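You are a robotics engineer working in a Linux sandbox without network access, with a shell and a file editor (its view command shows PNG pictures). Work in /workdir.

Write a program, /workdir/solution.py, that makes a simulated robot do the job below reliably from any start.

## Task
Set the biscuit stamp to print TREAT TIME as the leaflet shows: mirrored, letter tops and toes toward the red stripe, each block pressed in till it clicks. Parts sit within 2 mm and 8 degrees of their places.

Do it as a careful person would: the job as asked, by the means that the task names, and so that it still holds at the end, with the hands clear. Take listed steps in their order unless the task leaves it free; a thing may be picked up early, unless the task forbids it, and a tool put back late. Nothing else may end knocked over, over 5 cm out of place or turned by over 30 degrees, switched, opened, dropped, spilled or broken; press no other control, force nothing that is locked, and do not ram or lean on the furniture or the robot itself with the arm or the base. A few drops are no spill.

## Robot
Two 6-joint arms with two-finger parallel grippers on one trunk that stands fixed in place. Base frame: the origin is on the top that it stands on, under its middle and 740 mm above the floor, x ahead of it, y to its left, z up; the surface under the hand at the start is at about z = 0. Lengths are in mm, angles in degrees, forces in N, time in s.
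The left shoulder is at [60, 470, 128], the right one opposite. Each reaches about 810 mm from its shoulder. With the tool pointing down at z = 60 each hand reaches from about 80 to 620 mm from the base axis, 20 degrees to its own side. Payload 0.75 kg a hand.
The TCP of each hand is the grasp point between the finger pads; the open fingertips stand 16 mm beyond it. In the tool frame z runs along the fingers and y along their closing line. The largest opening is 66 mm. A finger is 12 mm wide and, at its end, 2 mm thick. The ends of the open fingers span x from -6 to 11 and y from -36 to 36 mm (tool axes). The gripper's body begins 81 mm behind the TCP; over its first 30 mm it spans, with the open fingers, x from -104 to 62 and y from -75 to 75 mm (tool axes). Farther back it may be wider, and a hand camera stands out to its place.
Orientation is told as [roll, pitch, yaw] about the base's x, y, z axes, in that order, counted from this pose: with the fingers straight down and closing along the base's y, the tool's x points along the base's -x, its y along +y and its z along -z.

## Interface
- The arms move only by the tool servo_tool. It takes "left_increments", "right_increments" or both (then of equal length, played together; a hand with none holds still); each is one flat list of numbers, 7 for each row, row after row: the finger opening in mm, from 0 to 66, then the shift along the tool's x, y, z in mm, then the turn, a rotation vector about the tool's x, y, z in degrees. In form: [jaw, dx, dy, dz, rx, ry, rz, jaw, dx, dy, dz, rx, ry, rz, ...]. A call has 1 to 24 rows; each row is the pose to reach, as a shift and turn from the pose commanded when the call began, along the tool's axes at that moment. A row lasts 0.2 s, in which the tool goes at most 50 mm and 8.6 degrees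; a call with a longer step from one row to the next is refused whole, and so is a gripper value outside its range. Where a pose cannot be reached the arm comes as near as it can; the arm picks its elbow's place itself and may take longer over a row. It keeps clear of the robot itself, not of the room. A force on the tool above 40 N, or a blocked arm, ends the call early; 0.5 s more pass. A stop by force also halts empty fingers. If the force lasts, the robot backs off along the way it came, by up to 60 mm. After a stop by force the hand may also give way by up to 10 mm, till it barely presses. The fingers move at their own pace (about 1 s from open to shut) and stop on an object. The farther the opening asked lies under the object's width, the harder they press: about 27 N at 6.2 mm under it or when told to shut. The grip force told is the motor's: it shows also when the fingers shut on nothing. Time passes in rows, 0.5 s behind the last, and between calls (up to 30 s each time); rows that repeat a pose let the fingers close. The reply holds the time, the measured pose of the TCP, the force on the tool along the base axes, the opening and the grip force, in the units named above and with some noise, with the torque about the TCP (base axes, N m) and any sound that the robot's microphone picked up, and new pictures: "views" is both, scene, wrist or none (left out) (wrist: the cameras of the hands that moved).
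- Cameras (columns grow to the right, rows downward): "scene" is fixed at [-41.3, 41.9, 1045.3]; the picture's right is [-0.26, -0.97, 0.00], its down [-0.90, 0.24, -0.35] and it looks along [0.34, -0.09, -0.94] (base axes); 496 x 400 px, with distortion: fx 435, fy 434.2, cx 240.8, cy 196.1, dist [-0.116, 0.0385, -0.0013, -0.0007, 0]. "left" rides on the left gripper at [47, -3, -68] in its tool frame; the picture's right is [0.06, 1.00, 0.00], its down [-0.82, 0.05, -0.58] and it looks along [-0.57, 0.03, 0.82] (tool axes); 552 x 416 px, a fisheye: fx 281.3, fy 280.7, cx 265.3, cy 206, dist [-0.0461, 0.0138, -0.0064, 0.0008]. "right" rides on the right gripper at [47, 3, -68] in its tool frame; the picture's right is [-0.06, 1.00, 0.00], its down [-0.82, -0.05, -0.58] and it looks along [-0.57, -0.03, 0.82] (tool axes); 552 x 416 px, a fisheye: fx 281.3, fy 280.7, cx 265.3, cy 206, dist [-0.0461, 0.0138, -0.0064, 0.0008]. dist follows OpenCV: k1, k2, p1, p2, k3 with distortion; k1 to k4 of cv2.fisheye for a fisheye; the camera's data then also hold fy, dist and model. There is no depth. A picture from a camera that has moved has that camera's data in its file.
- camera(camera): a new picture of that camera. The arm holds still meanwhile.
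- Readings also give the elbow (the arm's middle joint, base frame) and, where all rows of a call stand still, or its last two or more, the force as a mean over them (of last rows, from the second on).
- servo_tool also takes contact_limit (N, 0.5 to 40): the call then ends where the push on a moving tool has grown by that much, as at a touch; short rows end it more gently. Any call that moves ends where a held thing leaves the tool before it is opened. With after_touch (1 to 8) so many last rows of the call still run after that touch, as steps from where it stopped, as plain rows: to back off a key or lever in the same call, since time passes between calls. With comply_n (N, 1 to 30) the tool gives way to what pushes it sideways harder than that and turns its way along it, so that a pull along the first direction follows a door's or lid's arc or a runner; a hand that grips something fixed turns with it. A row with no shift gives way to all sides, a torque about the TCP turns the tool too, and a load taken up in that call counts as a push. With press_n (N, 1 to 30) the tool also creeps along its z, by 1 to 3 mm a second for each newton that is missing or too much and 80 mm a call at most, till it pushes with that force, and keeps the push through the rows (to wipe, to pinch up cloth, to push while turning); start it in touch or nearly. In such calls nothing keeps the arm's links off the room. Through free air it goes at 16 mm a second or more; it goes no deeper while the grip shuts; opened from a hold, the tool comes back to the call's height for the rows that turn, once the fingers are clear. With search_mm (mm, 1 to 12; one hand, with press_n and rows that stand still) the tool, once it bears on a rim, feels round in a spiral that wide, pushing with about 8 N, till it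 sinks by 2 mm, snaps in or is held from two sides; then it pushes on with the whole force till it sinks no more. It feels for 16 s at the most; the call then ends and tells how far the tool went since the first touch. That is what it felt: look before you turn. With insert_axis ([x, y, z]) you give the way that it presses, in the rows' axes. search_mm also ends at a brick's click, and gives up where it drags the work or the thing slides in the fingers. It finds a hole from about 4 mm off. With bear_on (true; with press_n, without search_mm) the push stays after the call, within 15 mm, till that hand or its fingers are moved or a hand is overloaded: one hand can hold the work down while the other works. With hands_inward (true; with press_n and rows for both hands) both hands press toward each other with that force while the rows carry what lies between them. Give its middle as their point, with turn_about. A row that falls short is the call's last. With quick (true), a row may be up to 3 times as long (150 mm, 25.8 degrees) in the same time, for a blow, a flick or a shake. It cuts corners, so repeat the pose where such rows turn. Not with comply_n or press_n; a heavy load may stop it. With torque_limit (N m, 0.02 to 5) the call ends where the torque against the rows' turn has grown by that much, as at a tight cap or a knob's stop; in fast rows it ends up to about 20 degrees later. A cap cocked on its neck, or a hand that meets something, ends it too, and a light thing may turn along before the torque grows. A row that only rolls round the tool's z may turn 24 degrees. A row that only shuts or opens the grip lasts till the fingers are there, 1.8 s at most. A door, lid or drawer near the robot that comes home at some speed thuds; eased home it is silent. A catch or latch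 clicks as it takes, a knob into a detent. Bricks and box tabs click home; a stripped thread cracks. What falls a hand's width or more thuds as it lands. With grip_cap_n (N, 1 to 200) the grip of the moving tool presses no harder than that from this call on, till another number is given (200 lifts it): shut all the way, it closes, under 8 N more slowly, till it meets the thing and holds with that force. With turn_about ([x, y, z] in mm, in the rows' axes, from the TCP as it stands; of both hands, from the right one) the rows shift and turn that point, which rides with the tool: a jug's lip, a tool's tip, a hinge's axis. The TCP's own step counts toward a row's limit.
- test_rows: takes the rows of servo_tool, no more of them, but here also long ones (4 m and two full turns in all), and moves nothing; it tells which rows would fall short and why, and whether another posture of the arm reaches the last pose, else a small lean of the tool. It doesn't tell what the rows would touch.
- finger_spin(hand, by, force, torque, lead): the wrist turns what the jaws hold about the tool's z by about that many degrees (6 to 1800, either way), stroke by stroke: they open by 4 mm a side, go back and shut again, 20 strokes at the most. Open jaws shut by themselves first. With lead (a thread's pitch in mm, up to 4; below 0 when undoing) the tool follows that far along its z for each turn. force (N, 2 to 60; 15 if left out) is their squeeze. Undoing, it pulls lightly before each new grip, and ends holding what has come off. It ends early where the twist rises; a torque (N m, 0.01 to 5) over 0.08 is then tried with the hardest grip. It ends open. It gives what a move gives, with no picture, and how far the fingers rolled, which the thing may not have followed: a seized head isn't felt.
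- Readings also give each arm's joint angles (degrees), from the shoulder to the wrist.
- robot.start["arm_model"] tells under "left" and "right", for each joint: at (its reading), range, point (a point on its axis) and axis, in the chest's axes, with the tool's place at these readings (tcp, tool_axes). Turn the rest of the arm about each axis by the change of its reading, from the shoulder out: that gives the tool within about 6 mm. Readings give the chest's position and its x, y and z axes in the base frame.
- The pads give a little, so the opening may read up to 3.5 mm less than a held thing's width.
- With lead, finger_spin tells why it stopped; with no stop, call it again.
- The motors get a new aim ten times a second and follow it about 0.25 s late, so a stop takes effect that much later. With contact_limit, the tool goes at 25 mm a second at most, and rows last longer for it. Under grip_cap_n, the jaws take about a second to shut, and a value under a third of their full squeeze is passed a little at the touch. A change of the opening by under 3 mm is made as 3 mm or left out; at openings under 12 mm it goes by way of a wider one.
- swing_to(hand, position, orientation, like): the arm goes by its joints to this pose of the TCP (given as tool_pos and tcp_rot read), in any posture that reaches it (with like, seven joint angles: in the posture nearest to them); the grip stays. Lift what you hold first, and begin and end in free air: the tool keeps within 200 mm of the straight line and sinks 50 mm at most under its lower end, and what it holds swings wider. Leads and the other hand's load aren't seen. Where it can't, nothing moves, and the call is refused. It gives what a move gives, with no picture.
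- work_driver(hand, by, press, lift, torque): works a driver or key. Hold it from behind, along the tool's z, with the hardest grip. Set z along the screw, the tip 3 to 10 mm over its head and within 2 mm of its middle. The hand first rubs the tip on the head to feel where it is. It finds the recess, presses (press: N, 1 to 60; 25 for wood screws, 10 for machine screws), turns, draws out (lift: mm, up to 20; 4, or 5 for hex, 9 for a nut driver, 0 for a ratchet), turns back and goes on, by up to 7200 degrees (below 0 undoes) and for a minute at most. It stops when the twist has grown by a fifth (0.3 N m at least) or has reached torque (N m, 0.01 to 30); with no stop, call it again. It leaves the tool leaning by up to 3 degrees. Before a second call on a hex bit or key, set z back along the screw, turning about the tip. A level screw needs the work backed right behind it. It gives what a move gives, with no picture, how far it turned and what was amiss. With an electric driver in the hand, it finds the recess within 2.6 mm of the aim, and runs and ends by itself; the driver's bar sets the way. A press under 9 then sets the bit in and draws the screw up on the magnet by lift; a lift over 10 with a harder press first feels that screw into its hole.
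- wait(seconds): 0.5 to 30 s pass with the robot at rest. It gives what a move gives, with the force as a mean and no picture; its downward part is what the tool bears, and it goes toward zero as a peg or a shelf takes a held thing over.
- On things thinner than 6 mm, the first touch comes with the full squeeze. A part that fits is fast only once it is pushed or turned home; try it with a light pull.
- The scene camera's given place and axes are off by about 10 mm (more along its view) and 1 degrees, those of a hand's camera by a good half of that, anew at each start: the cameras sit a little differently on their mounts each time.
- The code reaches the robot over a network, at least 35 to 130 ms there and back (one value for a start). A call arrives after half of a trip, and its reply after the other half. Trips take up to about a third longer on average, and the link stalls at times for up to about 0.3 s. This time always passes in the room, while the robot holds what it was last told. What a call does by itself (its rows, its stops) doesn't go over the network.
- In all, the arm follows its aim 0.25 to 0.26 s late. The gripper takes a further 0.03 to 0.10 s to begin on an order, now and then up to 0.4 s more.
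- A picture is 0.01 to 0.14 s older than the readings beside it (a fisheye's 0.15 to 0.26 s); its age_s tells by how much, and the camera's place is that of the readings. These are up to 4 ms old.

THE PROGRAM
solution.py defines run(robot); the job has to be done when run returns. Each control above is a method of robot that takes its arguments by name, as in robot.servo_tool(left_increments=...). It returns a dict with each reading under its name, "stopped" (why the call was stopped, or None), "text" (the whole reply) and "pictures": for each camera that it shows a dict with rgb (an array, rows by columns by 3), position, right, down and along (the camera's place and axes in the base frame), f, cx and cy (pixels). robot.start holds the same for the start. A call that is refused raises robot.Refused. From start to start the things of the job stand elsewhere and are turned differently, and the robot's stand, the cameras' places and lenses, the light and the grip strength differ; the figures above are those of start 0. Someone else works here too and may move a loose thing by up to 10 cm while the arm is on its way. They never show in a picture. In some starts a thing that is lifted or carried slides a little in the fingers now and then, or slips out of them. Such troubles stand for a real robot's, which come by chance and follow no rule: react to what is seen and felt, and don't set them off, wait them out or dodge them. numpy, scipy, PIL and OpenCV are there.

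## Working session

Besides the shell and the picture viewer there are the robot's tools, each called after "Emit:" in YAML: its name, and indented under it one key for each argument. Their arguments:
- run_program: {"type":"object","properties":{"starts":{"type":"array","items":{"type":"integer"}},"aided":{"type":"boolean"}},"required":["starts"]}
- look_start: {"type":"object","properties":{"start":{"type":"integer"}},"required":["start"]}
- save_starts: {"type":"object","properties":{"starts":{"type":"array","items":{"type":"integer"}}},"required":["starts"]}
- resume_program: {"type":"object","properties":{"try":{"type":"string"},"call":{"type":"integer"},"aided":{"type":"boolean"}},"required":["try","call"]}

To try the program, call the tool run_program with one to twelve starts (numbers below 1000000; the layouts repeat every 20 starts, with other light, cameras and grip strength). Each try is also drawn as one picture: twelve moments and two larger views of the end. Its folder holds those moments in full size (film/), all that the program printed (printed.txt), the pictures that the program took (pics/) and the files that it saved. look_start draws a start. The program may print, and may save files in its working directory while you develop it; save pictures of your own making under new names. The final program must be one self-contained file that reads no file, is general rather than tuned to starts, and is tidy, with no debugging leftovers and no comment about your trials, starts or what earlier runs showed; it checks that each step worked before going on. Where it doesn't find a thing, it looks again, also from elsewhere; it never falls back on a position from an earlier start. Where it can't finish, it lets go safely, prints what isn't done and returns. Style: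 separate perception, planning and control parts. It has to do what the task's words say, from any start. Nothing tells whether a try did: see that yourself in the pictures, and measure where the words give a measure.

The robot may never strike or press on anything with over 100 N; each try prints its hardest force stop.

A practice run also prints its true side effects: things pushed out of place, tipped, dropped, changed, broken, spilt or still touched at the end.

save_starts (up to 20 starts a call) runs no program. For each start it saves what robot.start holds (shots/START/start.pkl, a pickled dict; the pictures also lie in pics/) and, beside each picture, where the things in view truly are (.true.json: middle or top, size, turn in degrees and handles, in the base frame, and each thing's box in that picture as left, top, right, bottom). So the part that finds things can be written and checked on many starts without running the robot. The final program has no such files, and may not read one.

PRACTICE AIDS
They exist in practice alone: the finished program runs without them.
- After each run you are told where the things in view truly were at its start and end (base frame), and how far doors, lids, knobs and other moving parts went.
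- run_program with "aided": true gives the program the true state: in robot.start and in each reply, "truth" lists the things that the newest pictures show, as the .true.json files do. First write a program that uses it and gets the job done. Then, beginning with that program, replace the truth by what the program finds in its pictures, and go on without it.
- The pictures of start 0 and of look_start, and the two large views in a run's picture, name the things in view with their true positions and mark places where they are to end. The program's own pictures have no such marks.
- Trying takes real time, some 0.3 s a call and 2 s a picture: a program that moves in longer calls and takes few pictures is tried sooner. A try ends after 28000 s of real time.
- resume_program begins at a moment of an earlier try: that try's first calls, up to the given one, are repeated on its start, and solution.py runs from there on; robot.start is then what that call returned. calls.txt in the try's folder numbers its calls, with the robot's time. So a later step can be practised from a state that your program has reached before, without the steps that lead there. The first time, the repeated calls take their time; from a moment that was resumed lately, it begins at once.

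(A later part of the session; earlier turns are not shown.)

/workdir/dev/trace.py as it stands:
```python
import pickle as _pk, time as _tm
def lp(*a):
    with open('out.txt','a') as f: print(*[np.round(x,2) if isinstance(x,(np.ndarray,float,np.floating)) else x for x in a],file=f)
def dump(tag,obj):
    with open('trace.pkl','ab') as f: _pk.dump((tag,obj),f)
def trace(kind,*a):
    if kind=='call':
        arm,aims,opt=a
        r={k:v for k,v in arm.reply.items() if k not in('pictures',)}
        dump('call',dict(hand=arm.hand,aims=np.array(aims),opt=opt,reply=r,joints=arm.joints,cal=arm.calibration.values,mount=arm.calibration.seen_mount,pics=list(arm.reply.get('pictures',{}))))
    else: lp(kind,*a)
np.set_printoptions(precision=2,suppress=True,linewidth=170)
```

```bash
cd /workdir; ls; ls src dev runs; cat b.sh; wc -l src/*; cat src/a_head.py src/b_models.py src/c_picture.py
```

```text
__pycache__
b.sh
dev
mk.sh
mont.py
pics
runs
shots
solution.py
src
start0
up.py
v
dev:
D.npy
Ts003.pkl
bf.pkl
cal.pkl
cam.py
common.py
e1.py
e2.py
e3.py
e4.py
e5.py
e6.py
e7.py
e8.py
gl.pkl
kin.py
ld.py
t1.py
t10.py
t11.py
t12.py
t13.py
t14.py
t15.py
t16.py
t17.py
t18.py
t19.py
t2.py
t3.py
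t4.py
t5.py
t6.py
t7.py
t8.py
t9.py
trace.py
xh.py
xlib.py

runs:
002_start1
003_start0
004_start0
005_start0
005_start1
005_start5
006_start0
007_start0
008_start0
009_start0
010_start1
010_start10
010_start13
010_start2
010_start4
010_start6
010_start7
010_start9

src:
a_head.py
b_models.py
c_picture.py
d_bar.py
e_fingers.py
f_blocks.py
h_kin.py
i_paths.py
k_arm.py
#!/bin/bash
# dev build: sources + trace + extra files
cd /workdir; cat src/*.py dev/trace.py "$@" > solution.py; python -m py_compile solution.py
  100 src/a_head.py
   42 src/b_models.py
  158 src/c_picture.py
   92 src/d_bar.py
   45 src/e_fingers.py
  192 src/f_blocks.py
  133 src/h_kin.py
  129 src/i_paths.py
  142 src/k_arm.py
 1033 total
"""Set the biscuit stamp to print TREAT TIME.

Parts of this file: geometry and part models, perception, arm calibration,
planning, control, and the job itself (run).  Lengths are in mm, angles in degrees.
"""
import itertools
import re

import cv2
import numpy as np
from scipy.optimize import least_squares

# =============================================================================
# Geometry
# =============================================================================

X, Y, Z = np.eye(3)
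FINGERS_DOWN = np.diag([-1.0, 1.0, -1.0])


def turn(vector):
    """Rotation matrix of a rotation vector."""
    return cv2.Rodrigues(np.radians(np.asarray(vector, float)))[0]


def turn_vector(matrix):
    """Rotation vector of a rotation matrix."""
    skew = np.array([matrix[2, 1] - matrix[1, 2], matrix[0, 2] - matrix[2, 0], matrix[1, 0] - matrix[0, 1]]) / 2
    sine, cosine = np.linalg.norm(skew), (np.trace(matrix) - 1) / 2
    if cosine < -0.9:
        return np.degrees(cv2.Rodrigues(np.ascontiguousarray(matrix))[0].ravel())
    return np.degrees(skew * (np.arctan2(sine, cosine) / sine if sine > 1e-12 else 1.0))


def pose(position=(0, 0, 0), rotation=None):
    """A 4 x 4 pose, or a stack of them."""
    position, rotation = np.asarray(position, float), np.eye(3) if rotation is None else rotation
    result = np.zeros(np.broadcast_shapes(position.shape[:-1], rotation.shape[:-2]) + (4, 4))
    result[..., :3, :3], result[..., :3, 3], result[..., 3, 3] = rotation, position, 1.0
    return result


def twist(six):
    """Pose from a shift and a rotation vector."""
    return pose(six[:3], turn(six[3:]))


def untwist(frame):
    return np.r_[frame[:3, 3], turn_vector(frame[:3, :3])]


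def inverse(frame):
    return pose(-frame[:3, :3].T @ frame[:3, 3], frame[:3, :3].T)


def carry(frame, points):
    """Points moved by a pose, or by each of a stack of poses."""
    if frame.ndim == 2:
        return np.asarray(points, float) @ frame[:3, :3].T + frame[:3, 3]
    return points @ np.swapaxes(frame[:, :3, :3], 1, 2) + frame[:, None, :3, 3]


def shifted(frame, shift):
    return pose(frame[..., :3, 3] + shift, frame[..., :3, :3])


def unit(vectors):
    return vectors / (np.linalg.norm(vectors, axis=-1, keepdims=True) + 1e-12)


def nearest_rotation(matrix):
    u, _, v = np.linalg.svd(matrix)
    return u @ v


def heading(vector):
    return np.degrees(np.arctan2(vector[..., 1], vector[..., 0]))


def wrap(angle):
    return (angle + 180) % 360 - 180


def distance(a, b):
    return float(np.linalg.norm(a[:3, 3] - b[:3, 3]))


def angle_between(a, b):
    return float(np.linalg.norm(turn_vector(a[:3, :3].T @ b[:3, :3])))


def box_corners(low, high):
    return np.array(list(itertools.product(*zip(low, high))), float)


def tool_pose(position, yaw, lean=0.0):
    """Fingers down, turned by yaw; a positive lean lifts the side of the hand camera."""
    return pose(position, turn(yaw * Z) @ FINGERS_DOWN @ turn(lean * Y))


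# =============================================================================
# The parts
# =============================================================================

# Bar frame: x along the row of pockets, y toward the red stripe, z up, origin on the middle of its top.
PITCH, POCKET, POCKET_DEPTH = 18.0, (14.75, 20.8), 8.0
BAR_HALF, STRIPE_FROM, BAR_TOP, BOARD_TOP = (113.0, 19.0), 13.4, 43.0, 12.0
BAR = ((-116, -22, -31), (116, 22, 0))
# The board, the cradle on it and the room that the leaflets stand in, in the frame of the bar in its cradle.
BOARD, CRADLE = ((-320, -108, -60), (320, 212, -31)), ((-131, -31, -31), (131, 31, -22))
LEAFLET_FACE, BEHIND_BOARD = pose([0, 220, -BAR_TOP], turn(-25 * X)), ((-600, 295, -60), (600, 600, 230))
# The leaflet's row as seen from above, left to right with the stripe on top.
ROW = ("paw", "E", "M", "I", "T", "bone", "T", "A", "E", "R", "T", "paw")

# Block frame: as the bar's when the block is set; origin in the middle of its head.
HEAD = (np.array([-8.5, -12.0, -7.5]), np.array([8.5, 12.0, 7.5]))
FOOT = (np.array([-6.9, -10.0, -14.5]), np.array([6.9, 10.0, -7.5]))
GLYPH = (np.array([-6.5, -9.5, 7.5]), np.array([6.5, 9.5, 10.5]))
BLOCK = (np.array([-8.5, -12.0, -14.5]), np.array([8.5, 12.0, 10.5]))
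HEAD_ROUND, FOOT_ROUND = 0.6, 1.1


class Block:
    """A loose block.  Unless it is `sure`, only its place is known; once its glyph is read, y points to that one's top."""

    def __init__(self, frame, sure=False):
        self.frame, self.sure, self.glyph, self.failures = frame, sure, None, 0

    @property
    def position(self):
        return self.frame[:3, 3]


def pocket_x(index):
    return (index - (len(ROW) - 1) / 2) * PITCH


def seat(index):
    """Pose, in the bar's frame, of a block that is set."""
    return pose([pocket_x(index), 0, -HEAD[0][2]])


# =============================================================================
# Perception
# =============================================================================

class Picture:
    """One picture with its lens.  `frame` is the best known pose of the camera in the base frame."""

    def __init__(self, data):
        self.rgb = np.ascontiguousarray(np.asarray(data["rgb"])[..., :3], dtype=np.float32)
        self.smooth = cv2.GaussianBlur(self.rgb, (0, 0), 0.7)
        self.size = np.array(self.rgb.shape[1::-1])
        self.focal = np.array([data["f"], data.get("fy", data["f"])], float)
        self.centre = np.array([data["cx"], data["cy"]], float)
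        self.fisheye = data.get("model") == "fisheye"
        self.dist = np.asarray(data.get("dist", np.zeros(5)), float)
        axes = np.array([data["right"], data["down"], data["along"]], float).T
        self.told = pose(data["position"], nearest_rotation(axes))
        self.frame = self.told
        self.hidden = np.zeros(self.rgb.shape[:2], np.uint8)
        if self.fisheye:
            self.hidden[:] = 1
            cv2.circle(self.hidden, tuple(int(c) for c in self.size // 2), int(0.5 * self.size[0]), 0, -1)

    def project(self, points):
        """Pixels of points given in the camera's frame."""
        k, flat, depth = self.dist, points[..., :2], points[..., 2:]
        if self.fisheye:
            radius = np.linalg.norm(flat, axis=-1, keepdims=True) + 1e-9
            theta = np.arctan2(radius, depth)
            t2 = np.minimum(theta * theta, 2.0)
            return flat * (theta * (1 + t2 * (k[0] + t2 * (k[1] + t2 * (k[2] + t2 * k[3])))) / radius) \
                * self.focal + self.centre
        flat = flat / np.maximum(depth, 1e-3)
        a, b = flat[..., 0], flat[..., 1]
        r2 = a * a + b * b
        gain = 1 + r2 * (k[0] + r2 * (k[1] + r2 * k[4]))
        bent = np.stack([a * gain + 2 * k[2] * a * b + k[3] * (r2 + 2 * a * a),
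                         b * gain + k[2] * (r2 + 2 * b * b) + 2 * k[3] * a * b], -1)
        return bent * self.focal + self.centre

    def pixels(self, points):
        """Pixels of points given in the base frame."""
        return self.project(carry(inverse(self.frame), points))

    def rays(self, pixels):
        """Directions, in the camera's frame, of pixels."""
        pixels = np.asarray(pixels, float).reshape(-1, 1, 2)
        lens = np.array([[self.focal[0], 0, self.centre[0]], [0, self.focal[1], self.centre[1]], [0, 0, 1]])
        undo = cv2.fisheye.undistortPoints if self.fisheye else cv2.undistortPoints
        flat = undo(pixels, lens, self.dist).reshape(-1, 2)
        return unit(np.c_[flat, np.ones(len(flat))])

    def on_level(self, pixels, height):
        """Where the rays of pixels meet a level plane."""
        rays, eye = self.rays(pixels) @ self.frame[:3, :3].T, self.frame[:3, 3]
        return eye + rays * ((height - eye[2]) / np.minimum(rays[:, 2:], -1e-3))

    def sample(self, pixels, image=None):
        image = self.smooth if image is None else image
        pixels = np.asarray(pixels, np.float32)
        return cv2.remap(image, pixels[..., 0], pixels[..., 1], cv2.INTER_LINEAR, borderMode=cv2.BORDER_REPLICATE)

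    def shows(self, pixels, hidden=None, rim=3):
        hidden = self.hidden if hidden is None else hidden
        inside = ((pixels >= rim) & (pixels < self.size - 1 - rim)).all(-1)
        index = np.clip(np.rint(pixels), 0, self.size - 1).astype(int)
        return inside & (hidden[index[..., 1], index[..., 0]] == 0)

    def cover(self, mask, points, margin=0):
        """Mark the outline of a convex body (points in the camera's frame) in a mask."""
        if (points[:, 2] > -0.5 * np.linalg.norm(points, axis=1)).all():
            hull = cv2.convexHull(np.rint(self.project(points)).astype(np.int32))
            cv2.fillConvexPoly(mask, hull, 1)
            if margin:
                cv2.polylines(mask, [hull], True, 1, 2 * margin + 1)

    def flatten(self, plane, xs, ys):
        """The picture as it lies on the xy plane of a frame (given in the camera's frame), and what shows."""
        grid = np.stack([*np.meshgrid(xs, ys), np.zeros((len(ys), len(xs)))], -1)
        pixels = self.project(carry(plane, grid))
        return self.sample(pixels), self.shows(pixels)


class Edges:
    """Points on the edges of a model, each with the edge's direction and the side that faces outward."""

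    def __init__(self, lines, spacing):
        points, along, outward, line_of = [], [], [], []
        for number, (start, end, out) in enumerate(lines):
            start, end = np.asarray(start, float), np.asarray(end, float)
            count = max(2, round(np.linalg.norm(end - start) / spacing))
            for share in (np.arange(count) + 0.5) / count:
                points.append(start + share * (end - start))
                along.append(unit(end - start))
                outward.append(out)
                line_of.append(number)
        self.points, self.along = np.array(points), np.array(along)
        self.outward, self.line = np.array(outward, float), np.array(line_of)

    def in_picture(self, picture, frame, chosen=slice(None)):
        """Pixels of the points and the edges' outward normals in the picture."""
        points = self.points[chosen]
        pixels = picture.project(carry(frame, points))
        along = unit(picture.project(carry(frame, points + 0.1 * self.along[chosen])) - pixels)
        normals = along[:, ::-1] * [-1, 1]
        out = picture.project(carry(frame, points + 0.1 * self.outward[chosen])) - pixels
        return pixels, normals * np.where((normals * out).sum(1) < 0, -1, 1)[:, None]


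def find_steps(picture, pixels, normals, reach, strength):
    """Along each normal, the offset and size of the best step; strength() rates colour gradients."""
    offsets = np.arange(-np.ceil(2 * reach) - 2, np.ceil(2 * reach) + 3) / 2
    colours = picture.sample(pixels[:, None] + offsets[None, :, None] * normals[:, None])
    size = strength(colours[:, 2:] - colours[:, :-2], colours[:, 1:-1])
    inner = size[:, 1:-1]
    peaks = np.where((inner >= size[:, :-2]) & (inner >= size[:, 2:]), inner, 0)
    best = (np.sqrt(np.maximum(peaks, 0)) / (1 + 0.7 * (offsets[2:-2] / reach) ** 2)).argmax(1)
    rows = np.arange(len(best))
    before, top, after = size[rows, best], size[rows, best + 1], size[rows, best + 2]
    refined = np.clip(0.25 * (before - after) / np.minimum(before - 2 * top + after, -1e-6), -0.25, 0.25)
    return offsets[best + 2] + refined, peaks[rows, best]


class Fit:
    """A model's pose in the camera's frame and how well the picture bears it out."""

    def __init__(self, frame, support=0.0, count=0, information=None):
        self.frame, self.support, self.count, self.information = frame, support, count, information


def fit_edges(picture, edges, frame, visible, strength, floor, reaches, prior, spread):
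    """Move a model until its edges lie on the picture's.

    visible(frame) picks the edge points that show; the pose is held toward `prior`
    with `spread` (mm and degrees about the model's own axes).
    """
    stiffness = np.diag(1 / np.asarray(spread, float) ** 2)
    nudges = [twist(1e-2 * step) for step in np.eye(6)]
    for reach in reaches:
        chosen = np.flatnonzero(visible(frame))
        if len(chosen) < 12:
            return Fit(frame)
        points = edges.points[chosen]
        pixels, normals = edges.in_picture(picture, frame, chosen)
        offset, size = find_steps(picture, pixels, normals, reach, strength)
        found = size > floor
        slope = np.stack([((picture.project(carry(frame @ nudge, points)) - pixels) * normals).sum(1) / 1e-2
                          for nudge in nudges], 1)
        drift, step = untwist(inverse(prior) @ frame), np.zeros(6)
        for scale in (0.7 * reach, 0.4 * reach, max(0.25 * reach, 0.4)):
            weight = found / (1 + ((offset - slope @ step) / scale) ** 2) ** 2 / max(0.5, 0.3 * reach) ** 2
            information = (slope.T * weight) @ slope
            step = np.linalg.solve(information + stiffness, (slope.T * weight) @ offset - stiffness @ drift)
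        frame = frame @ twist(step)
    good = found & (np.abs(offset - slope @ step) < 0.8)
    return Fit(frame, good.mean(), int(good.sum()), information)
```

```bash
cd /workdir; cat src/d_bar.py src/e_fingers.py src/f_blocks.py
```

```text
# ---- the bar ----------------------------------------------------------------

def bar_edges():
    lines = []
    (w, h), (half_x, half_y) = np.array(POCKET) / 2, BAR_HALF
    for index in range(len(ROW)):
        x = pocket_x(index)
        for side in (-1, 1):
            lines.append(([x + side * w, -h + 1.5, 0], [x + side * w, h - 1.5, 0], -side * X))
            lines.append(([x - w + 1.5, side * h, 0], [x + w - 1.5, side * h, 0], -side * Y))
    lines.append(([-half_x + 2, -half_y, 0], [half_x - 2, -half_y, 0], -Y))
    lines.append(([-half_x + 2, STRIPE_FROM, 0], [half_x - 2, STRIPE_FROM, 0], Y))
    for side in (-1, 1):
        for _ in range(2):
            lines.append(([side * half_x, -half_y + 1, 0], [side * half_x, STRIPE_FROM - 1, 0], side * X))
    return Edges(lines, 3.0)


BAR_EDGES = bar_edges()


def blue_falls(gradient, colour):
    """The grey frame is bluer than the wood, the stripe and the board around it."""
    return -gradient[..., 2] / (colour[..., 2].max(1, keepdims=True) + 25)


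def redness(rgb):
    return (rgb[..., 0] - 1.6 * rgb[..., 1] + 0.6 * rgb[..., 2]) / (rgb.sum(-1) / 3 + 20)


def bar_pattern(xs, ys):
    """How blue and how red the bar's top is, seen straight from above."""
    x, y = np.meshgrid(xs, ys)
    top = (np.abs(x) < BAR_HALF[0]) & (np.abs(y) < BAR_HALF[1])
    pockets = (np.abs(x % PITCH - PITCH / 2) < POCKET[0] / 2) & (np.abs(y) < POCKET[1] / 2) & (np.abs(x) < 6 * PITCH)
    stripe = top & (y > STRIPE_FROM)
    return np.stack([top & ~pockets & ~stripe, stripe], -1).astype(np.float32)


def bar_places(picture, guess, span, yaws, count):
    """Likely poses of the bar (camera frame) on the level of `guess`, within `span` of it."""
    cell = 1.5
    half = np.array([84, 18])
    pattern = cv2.GaussianBlur(bar_pattern(*(np.arange(-n, n + 1) * cell for n in half)), (0, 0), 1.2)
    pattern -= pattern.mean((0, 1))
    room = np.ceil(np.array(span) / cell).astype(int)
    places = []
    for yaw in yaws:
        plane = guess @ pose(rotation=turn(yaw * Z))
        flat, shown = picture.flatten(plane, *(np.arange(-n, n + 1) * cell for n in half + room))
        blue = flat[..., 2] / (cv2.blur(flat[..., 2], (31, 31)) + 10)
        cues = np.stack([np.clip(blue - 1, -0.6, 0.8), np.clip(redness(flat) - 0.25, 0, 0.6) * 2], -1)
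        match = cv2.matchTemplate((cues * shown[..., None]).astype(np.float32), pattern, cv2.TM_CCORR)
        peaks = np.argwhere((match == cv2.dilate(match, np.ones((5, 5), np.uint8))) & (match > 0.7 * match.max()))
        places += [(match[r, c], plane @ pose([(c - room[0]) * cell, (r - room[1]) * cell, 0])) for r, c in peaks]
    places.sort(key=lambda place: -place[0])
    return [frame for _, frame in places[:count]]


def fit_bar(picture, guess, filled=(), held=None, rough=0):
    """Pose of the bar in the camera's frame, from a guess; set blocks and a held one hide parts of it."""
    hidden = picture.hidden.copy()
    if held is not None:
        cover_block(picture, hidden, held, 4)

    def refine(start, reaches, spread):
        mask = hidden.copy()
        for index in filled:
            for box in (HEAD, GLYPH):
                picture.cover(mask, carry(start @ seat(index), box_corners(*box)), 2)

        def visible(frame):
            points = carry(frame, BAR_EDGES.points)
            steep = np.abs(unit(points) @ frame[:3, 2]) > 0.3
            return steep & picture.shows(picture.project(points), mask)

        scale = picture.focal[0] / np.linalg.norm(carry(start, BAR_EDGES.points), axis=1).min()
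        reaches = [max(1.5, scale * mm) for mm in reaches]
        return fit_edges(picture, BAR_EDGES, start, visible, blue_falls, 0.035, reaches, start, spread)

    if rough:
        fits = [refine(start, (5, 5, 4, 3, 2, 1.5, 1, 0.5), (20, 20, 20, 4, 4, 4))
                for start in bar_places(picture, guess, (rough, rough), np.arange(-9, 10, 3), 5)]
        if not fits:
            return Fit(guess)
        guess = max(fits, key=lambda fit: fit.count).frame
        fits = [refine(guess @ pose(step * PITCH * X), (2, 1.2, 0.7), (6, 6, 6, 2, 2, 2)) for step in (0, -1, 1)]
        guess = max(fits, key=lambda fit: 2 * fit.count - fit.count / max(fit.support, 0.01)).frame
    fit = refine(guess, (3, 2, 1.2, 0.7), (6, 6, 6, 2, 2, 2))
    return refine(fit.frame, (0.7, 0.5), (6, 6, 6, 2, 2, 2))


# ---- the fingers ------------------------------------------------------------

# Outline of the finger on the +y side when the jaws are shut (tool frame): its end, outer ridge and inner edge.
FINGER_LINES = (((8.7, 0.0, 16.0), (-1.6, 0.0, 16.1), 8),
                ((8.7, 0.8, 16.0), (16.2, 17.25, -22.0), 25),
                ((-1.6, 0.0, 16.1), (-22.0, 5.55, -42.0), 25))
FINGER_END = np.array([3.5, 0.0, 16.0])


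def finger_outline(opening):
    points = np.vstack([np.add(a, np.linspace(0.1, 0.9, count)[:, None] * np.subtract(b, a))
                        for a, b, count in FINGER_LINES]) + opening / 2 * Y
    return np.vstack([points, points * [1, -1, 1]])


def find_mount(pictures, opening, told):
    """Pose of the hand camera in the tool frame, from where the fingers show in its pictures."""
    ridges = 0
    for picture in pictures:
        slopes = [cv2.Sobel(picture.smooth, cv2.CV_32F, *order) for order in ((1, 0), (0, 1))]
        ridges = ridges + np.minimum(sum((slope * slope).sum(-1) for slope in slopes), 120.0 ** 2) ** 0.25
    lens, outline = pictures[0], finger_outline(opening)
    across = np.arange(-13, 13.1, 1.0)
    shifts = np.array(list(itertools.product(across, across, np.arange(-30, 30.1, 2.0)))) @ told[:3, :3].T
    for blur, cell in ((2.0, 0.4), (1.0, 0.15), (0.6, 0.0)):
        image = cv2.GaussianBlur(ridges, (0, 0), blur) - cv2.GaussianBlur(ridges, (0, 0), 4 * blur + 2)
        scores = np.concatenate([lens.sample(lens.project(carry(inverse(told), outline - part[:, None])), image).mean(1)
                                 for part in np.array_split(shifts, 8)])
        best = shifts[scores.argmax()]
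        shifts = best + cell * np.array(list(itertools.product(range(-4, 5), repeat=3)))
    return shifted(told, best)


def cover_fingers(picture, mount, opening):
    """Mark the parts of a hand camera's picture that the fingers hide."""
    (apex, corner, _), (ridge, knee, _), (_, inner, _) = (map(np.array, line) for line in FINGER_LINES)
    knee, inner = ridge + 1.25 * (knee - ridge), corner + 1.3 * (inner - corner)
    path = [inner, corner, apex, ridge, knee, (24, 34, -36), (24, 70, -36), (-30, 70, -60)]
    path = np.vstack([np.linspace(a, b, 8) for a, b in zip(path, path[1:] + path[:1])]) + opening / 2 * Y
    for side in (1, -1):
        outline = np.rint(picture.project(carry(inverse(mount), path * [1, side, 1]))).astype(np.int32)
        cv2.fillPoly(picture.hidden, [outline], 1)
        cv2.polylines(picture.hidden, [outline], True, 1, 5)


# ---- the blocks -------------------------------------------------------------

def hits_box(eye, through, box, beyond):
    """Whether rays from the eye through points meet a box, before those points or beyond them too."""
    rays = through - eye
    rays[np.abs(rays) < 1e-9] = 1e-9
    a, b = (box[0] - eye) / rays, (box[1] - eye) / rays
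    enter, leave = np.minimum(a, b).max(1), np.maximum(a, b).min(1)
    return (enter < leave) & (beyond | (enter < 1))


class BlockEdges(Edges):
    """The edges of a block's head and foot, which are a little rounded."""

    def __init__(self, spacing):
        lines, faces, radii = [], [], []
        for (low, high), radius in ((HEAD, HEAD_ROUND), (FOOT, FOOT_ROUND)):
            middle, half = (low + high) / 2, (high - low) / 2 - radius
            for along, a, b in ((X, Y, Z), (Y, X, Z), (Z, X, Y)):
                for first, second in itertools.product((a, -a), (b, -b)):
                    if low is HEAD[0] or second[2] < 1:
                        centre, reach = middle + half * (first + second), (half - 0.7) * along
                        lines.append((centre - reach, centre + reach, first + second))
                        faces.append((first, second))
                        radii.append(radius)
        super().__init__(lines, spacing)
        self.core, self.faces, self.radius = self.points, np.array(faces)[self.line], np.array(radii)[self.line, None]

    def seen_from(self, frame):
        """Set the points on the rounded edges for this view; returns which are outline and which creases."""
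        eye = inverse(frame)[:3, 3]
        facing = ((eye - self.core)[:, None] * self.faces).sum(-1) > 0
        rim = facing[:, 0] != facing[:, 1]
        across = unit(np.cross(self.along, eye - self.core))
        across *= np.sign((across * self.outward).sum(1, keepdims=True))
        across = np.where(rim[:, None], across, unit(self.outward))
        self.points = self.core + self.radius * across
        outside = self.points + 0.8 * across
        outline = rim & ~np.any([hits_box(eye, outside, box, True) for box in (HEAD, FOOT, GLYPH)], 0)
        self.unhidden = facing.any(1) & ~np.any([hits_box(eye, outside, box, False) for box in (HEAD, FOOT)], 0)
        return outline, self.unhidden & ~rim


BLOCK_EDGES = BlockEdges(1.2)


def cover_block(picture, mask, frame, margin=0):
    for box in (HEAD, FOOT, GLYPH):
        picture.cover(mask, carry(frame, box_corners(*box)), margin)


def pale_falls(gradient, colour):
    """A block is redder than the board and bluer than the wood."""
    level = colour.max(1, keepdims=True) + 25
    return np.maximum(-gradient[..., 0] / level[..., 0], -gradient[..., 2] / level[..., 2])


def fit_block(picture, frame, reaches, spread, hidden=None, prior=None):
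    """Pose of a block in the camera's frame from its outline; reaches are in mm."""
    def visible(frame):
        outline, _ = BLOCK_EDGES.seen_from(frame)
        return outline & picture.shows(picture.project(carry(frame, BLOCK_EDGES.points)), hidden)

    scale = picture.focal[0] / np.linalg.norm(frame[:3, 3])
    return fit_edges(picture, BLOCK_EDGES, frame, visible, pale_falls, 0.03, [max(1.2, scale * mm) for mm in reaches],
                     frame if prior is None else prior, spread)


def paleness(rgb):
    return np.log(np.minimum(rgb[..., 0], 1.25 * rgb[..., 2]) + 15)


def find_spots(picture, within):
    """Places of pale spots of a block's size that the camera sees from above, at most `within` from it."""
    cell, height, eye = 2.5, 22.0, picture.frame[:3, 3]
    xs, ys = (np.arange(max(low, middle - within), min(high, middle + within), cell)
              for middle, low, high in zip(eye, (-120, -680), (680, 680)))
    flat, shown = picture.flatten(inverse(picture.frame) @ pose(height * Z), xs, ys)
    pale = cv2.GaussianBlur(paleness(flat), (0, 0), 0.8)
    ground = cv2.morphologyEx(pale, cv2.MORPH_OPEN, cv2.getStructuringElement(cv2.MORPH_ELLIPSE, (19, 19)))
    rise = cv2.GaussianBlur((pale - ground) * shown, (0, 0), 2.2)
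    rows, columns = np.nonzero((rise == cv2.dilate(rise, np.ones((13, 13), np.uint8))) & (rise > 0.3) & shown)
    spots = np.c_[xs[columns], ys[rows], np.full(len(rows), height)]
    reach = np.linalg.norm(spots - eye, axis=1)
    return spots[(reach < within) & (eye[2] - height > 0.4 * reach)]


# How a block can rest: its rotation at yaw 0, the height of its origin, and the yaws that look different.
RESTS = {"flat": (turn(-90 * Y), 8.5, 360), "on edge": (turn(90 * X), 12.0, 360),
         "upright": (np.eye(3), 14.5, 180), "inverted": (turn(180 * X), 10.5, 180)}
COARSE_EDGES = BlockEdges(2.5)
RESTING_SPREAD = np.array([4.0, 4.0, 1.0, 1.0, 1.0, 8.0])


def rest_of(frame):
    """The name of the rest that is nearest to a pose."""
    axis = np.abs(frame[2, :3]).argmax()
    return ("flat", "on edge", "upright" if frame[2, 2] > 0 else "inverted")[axis]


def fit_resting(picture, frame, reaches):
    """A block's pose in the base frame, held near its level and its rest."""
    spread = np.sqrt(np.kron(np.eye(2), frame[:3, :3].T ** 2) @ RESTING_SPREAD ** 2)
    fit = fit_block(picture, inverse(picture.frame) @ frame, reaches, spread)
    fit.rating = rate_block(picture, fit.frame) if fit.count else -1.0
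    fit.frame = picture.frame @ fit.frame
    return fit


def rate_block(picture, frame):
    """How well a block at this pose (camera frame) explains the picture: near 1 if it does."""
    middle, scale = picture.project(frame[:3, 3]), picture.focal[0] / np.linalg.norm(frame[:3, 3])
    low, high = (np.clip(middle + way * 30 * scale, 0, picture.size).astype(int) for way in (-1, 1))
    window, eye = np.s_[low[1]:high[1], low[0]:high[0]], inverse(frame)[:3, 3]
    body, glyph, seams = np.zeros((3, *picture.hidden.shape), np.uint8)
    for mask, box in ((body, HEAD), (body, FOOT), (glyph, GLYPH)):
        picture.cover(mask, carry(frame, box_corners(*box)))
    outline, crease = BLOCK_EDGES.seen_from(frame)
    for line in np.unique(BLOCK_EDGES.line[BLOCK_EDGES.unhidden]):
        ends = BLOCK_EDGES.points[BLOCK_EDGES.unhidden & (BLOCK_EDGES.line == line)][[0, -1]]
        cv2.polylines(seams, [np.rint(picture.project(carry(frame, ends))).astype(np.int32)], False, 1, int(1.5 * scale) + 2)
    if eye[2] < HEAD[0][2]:
        picture.cover(seams, carry(frame, box_corners(HEAD[0], HEAD[1] * [1, 1, -1])), 2)
    body, glyph, seams, colour, shown = body[window], glyph[window], seams[window], picture.smooth[window], picture.hidden[window] == 0
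    if eye[2] < HEAD[1][2]:
        glyph = glyph & ~body

    def grown(mask, pixels):
        return cv2.dilate(mask, np.ones((3, 3), np.uint8), iterations=int(pixels)) > 0

    inside = ~grown(1 - body | glyph, 2) & shown
    if inside.sum() < 20:
        return -1.0
    around, area = grown(body, 5 * scale) & ~grown(body, 1) & shown, body.sum()
    pale = paleness(colour)
    cream = np.median(colour[inside & (pale >= np.percentile(pale[inside], 60))], 0)
    tint = np.log((colour[..., 0] + 5) / (colour[..., 2] + 5) * (cream[2] + 5) / (cream[0] + 5))
    shade, red = pale - paleness(cream), np.clip((redness(colour) - redness(cream) - 0.17) / 0.1, 0, 1)
    creamy = (tint > -0.12) & (tint < 0.2 - 0.35 * shade)
    busy = np.hypot(*np.gradient(pale)) > 0.06
    marked = (glyph > 0) & shown
    faults = (1 - creamy[inside].mean(),
              2 * (around & creamy & (shade > -0.35)).sum() / area,
              3 * (busy & inside & (seams == 0)).sum() / area,
              2 * (red * (shade < -0.7))[(around | inside) & ~grown(glyph, 2)].sum() / area,
              max(0, marked.sum() - 4 * (shade[marked] < -0.6).sum()) / area)
    pixels, normals = BLOCK_EDGES.in_picture(picture, frame, outline)
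    weight = picture.shows(pixels) * np.linalg.norm(
        np.cross(unit(BLOCK_EDGES.points[outline] - eye), BLOCK_EDGES.along[outline]), axis=1)
    _, size = find_steps(picture, pixels, normals, 1.0, pale_falls)
    edges = (weight * np.minimum(size / 0.05, 1)).sum() / (weight.sum() + 1)
    rate_block.parts = (edges, *faults)
    return float(edges - sum(faults))


def shows_whole(picture, position):
    """Whether nothing hides a block at this place."""
    ring = np.array([turn(angle * Z) @ X for angle in range(0, 360, 30)]) * 15
    centre = carry(inverse(picture.frame), position)
    return bool(picture.shows(picture.project(np.vstack([centre, centre + ring]))).all())


def identify(picture, spot, levels):
    """The best fit of a resting block to the pale spot at this place."""
    camera = inverse(picture.frame)
    pixel = picture.pixels(spot)
    scale = picture.focal[0] / np.linalg.norm(carry(camera, spot))
    blurred = np.log(cv2.GaussianBlur(picture.rgb[..., ::2], (0, 0), 0.7 * scale) + 25)
    slopes = np.dstack([cv2.Sobel(blurred, cv2.CV_32F, *order, scale=scale / 8) for order in ((1, 0), (0, 1))])
    shifts = scale * np.array(list(itertools.product(np.arange(-10, 10.1, 1.25), repeat=2)))
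    guesses = []
    for level, (rotation, height, period) in itertools.product(levels, RESTS.values()):
        middle = picture.on_level(pixel, level + height)[0]
        scored = []
        for yaw in range(0, period, 10):
            frame = camera @ pose(middle, turn(yaw * Z) @ rotation)
            outline, crease = COARSE_EDGES.seen_from(frame)
            pixels, normals = COARSE_EDGES.in_picture(picture, frame, outline | crease)
            slope, outline = picture.sample(pixels + shifts[:, None], slopes), outline[outline | crease]
            rise = slope[..., :2] * normals[:, :1] + slope[..., 2:] * normals[:, 1:]
            fall = np.where(outline, np.maximum(0, -rise.min(-1)), np.abs(rise[..., 0]))
            scores = (fall / (fall + 0.08)) @ np.where(outline, 1, 0.6) / (outline.sum() + 0.3 * (~outline).sum())
            scored.append((scores.max(), yaw, pixel + shifts[scores.argmax()]))
        for before, (score, yaw, place), after in zip(scored[-1:] + scored, scored, scored[1:] + scored[:1]):
            if score >= max(before[0], after[0]):
                guesses.append((score, pose(picture.on_level(place, level + height)[0], turn(yaw * Z) @ rotation)))
    guesses.sort(key=lambda guess: -guess[0])
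    fits = [fit_resting(picture, frame, (1.5, 1.2, 0.8, 0.5)) for _, frame in guesses[:5 + 5 * len(levels)]]
    identify.fits = fits
    return max(fits, key=lambda fit: fit.rating)
```

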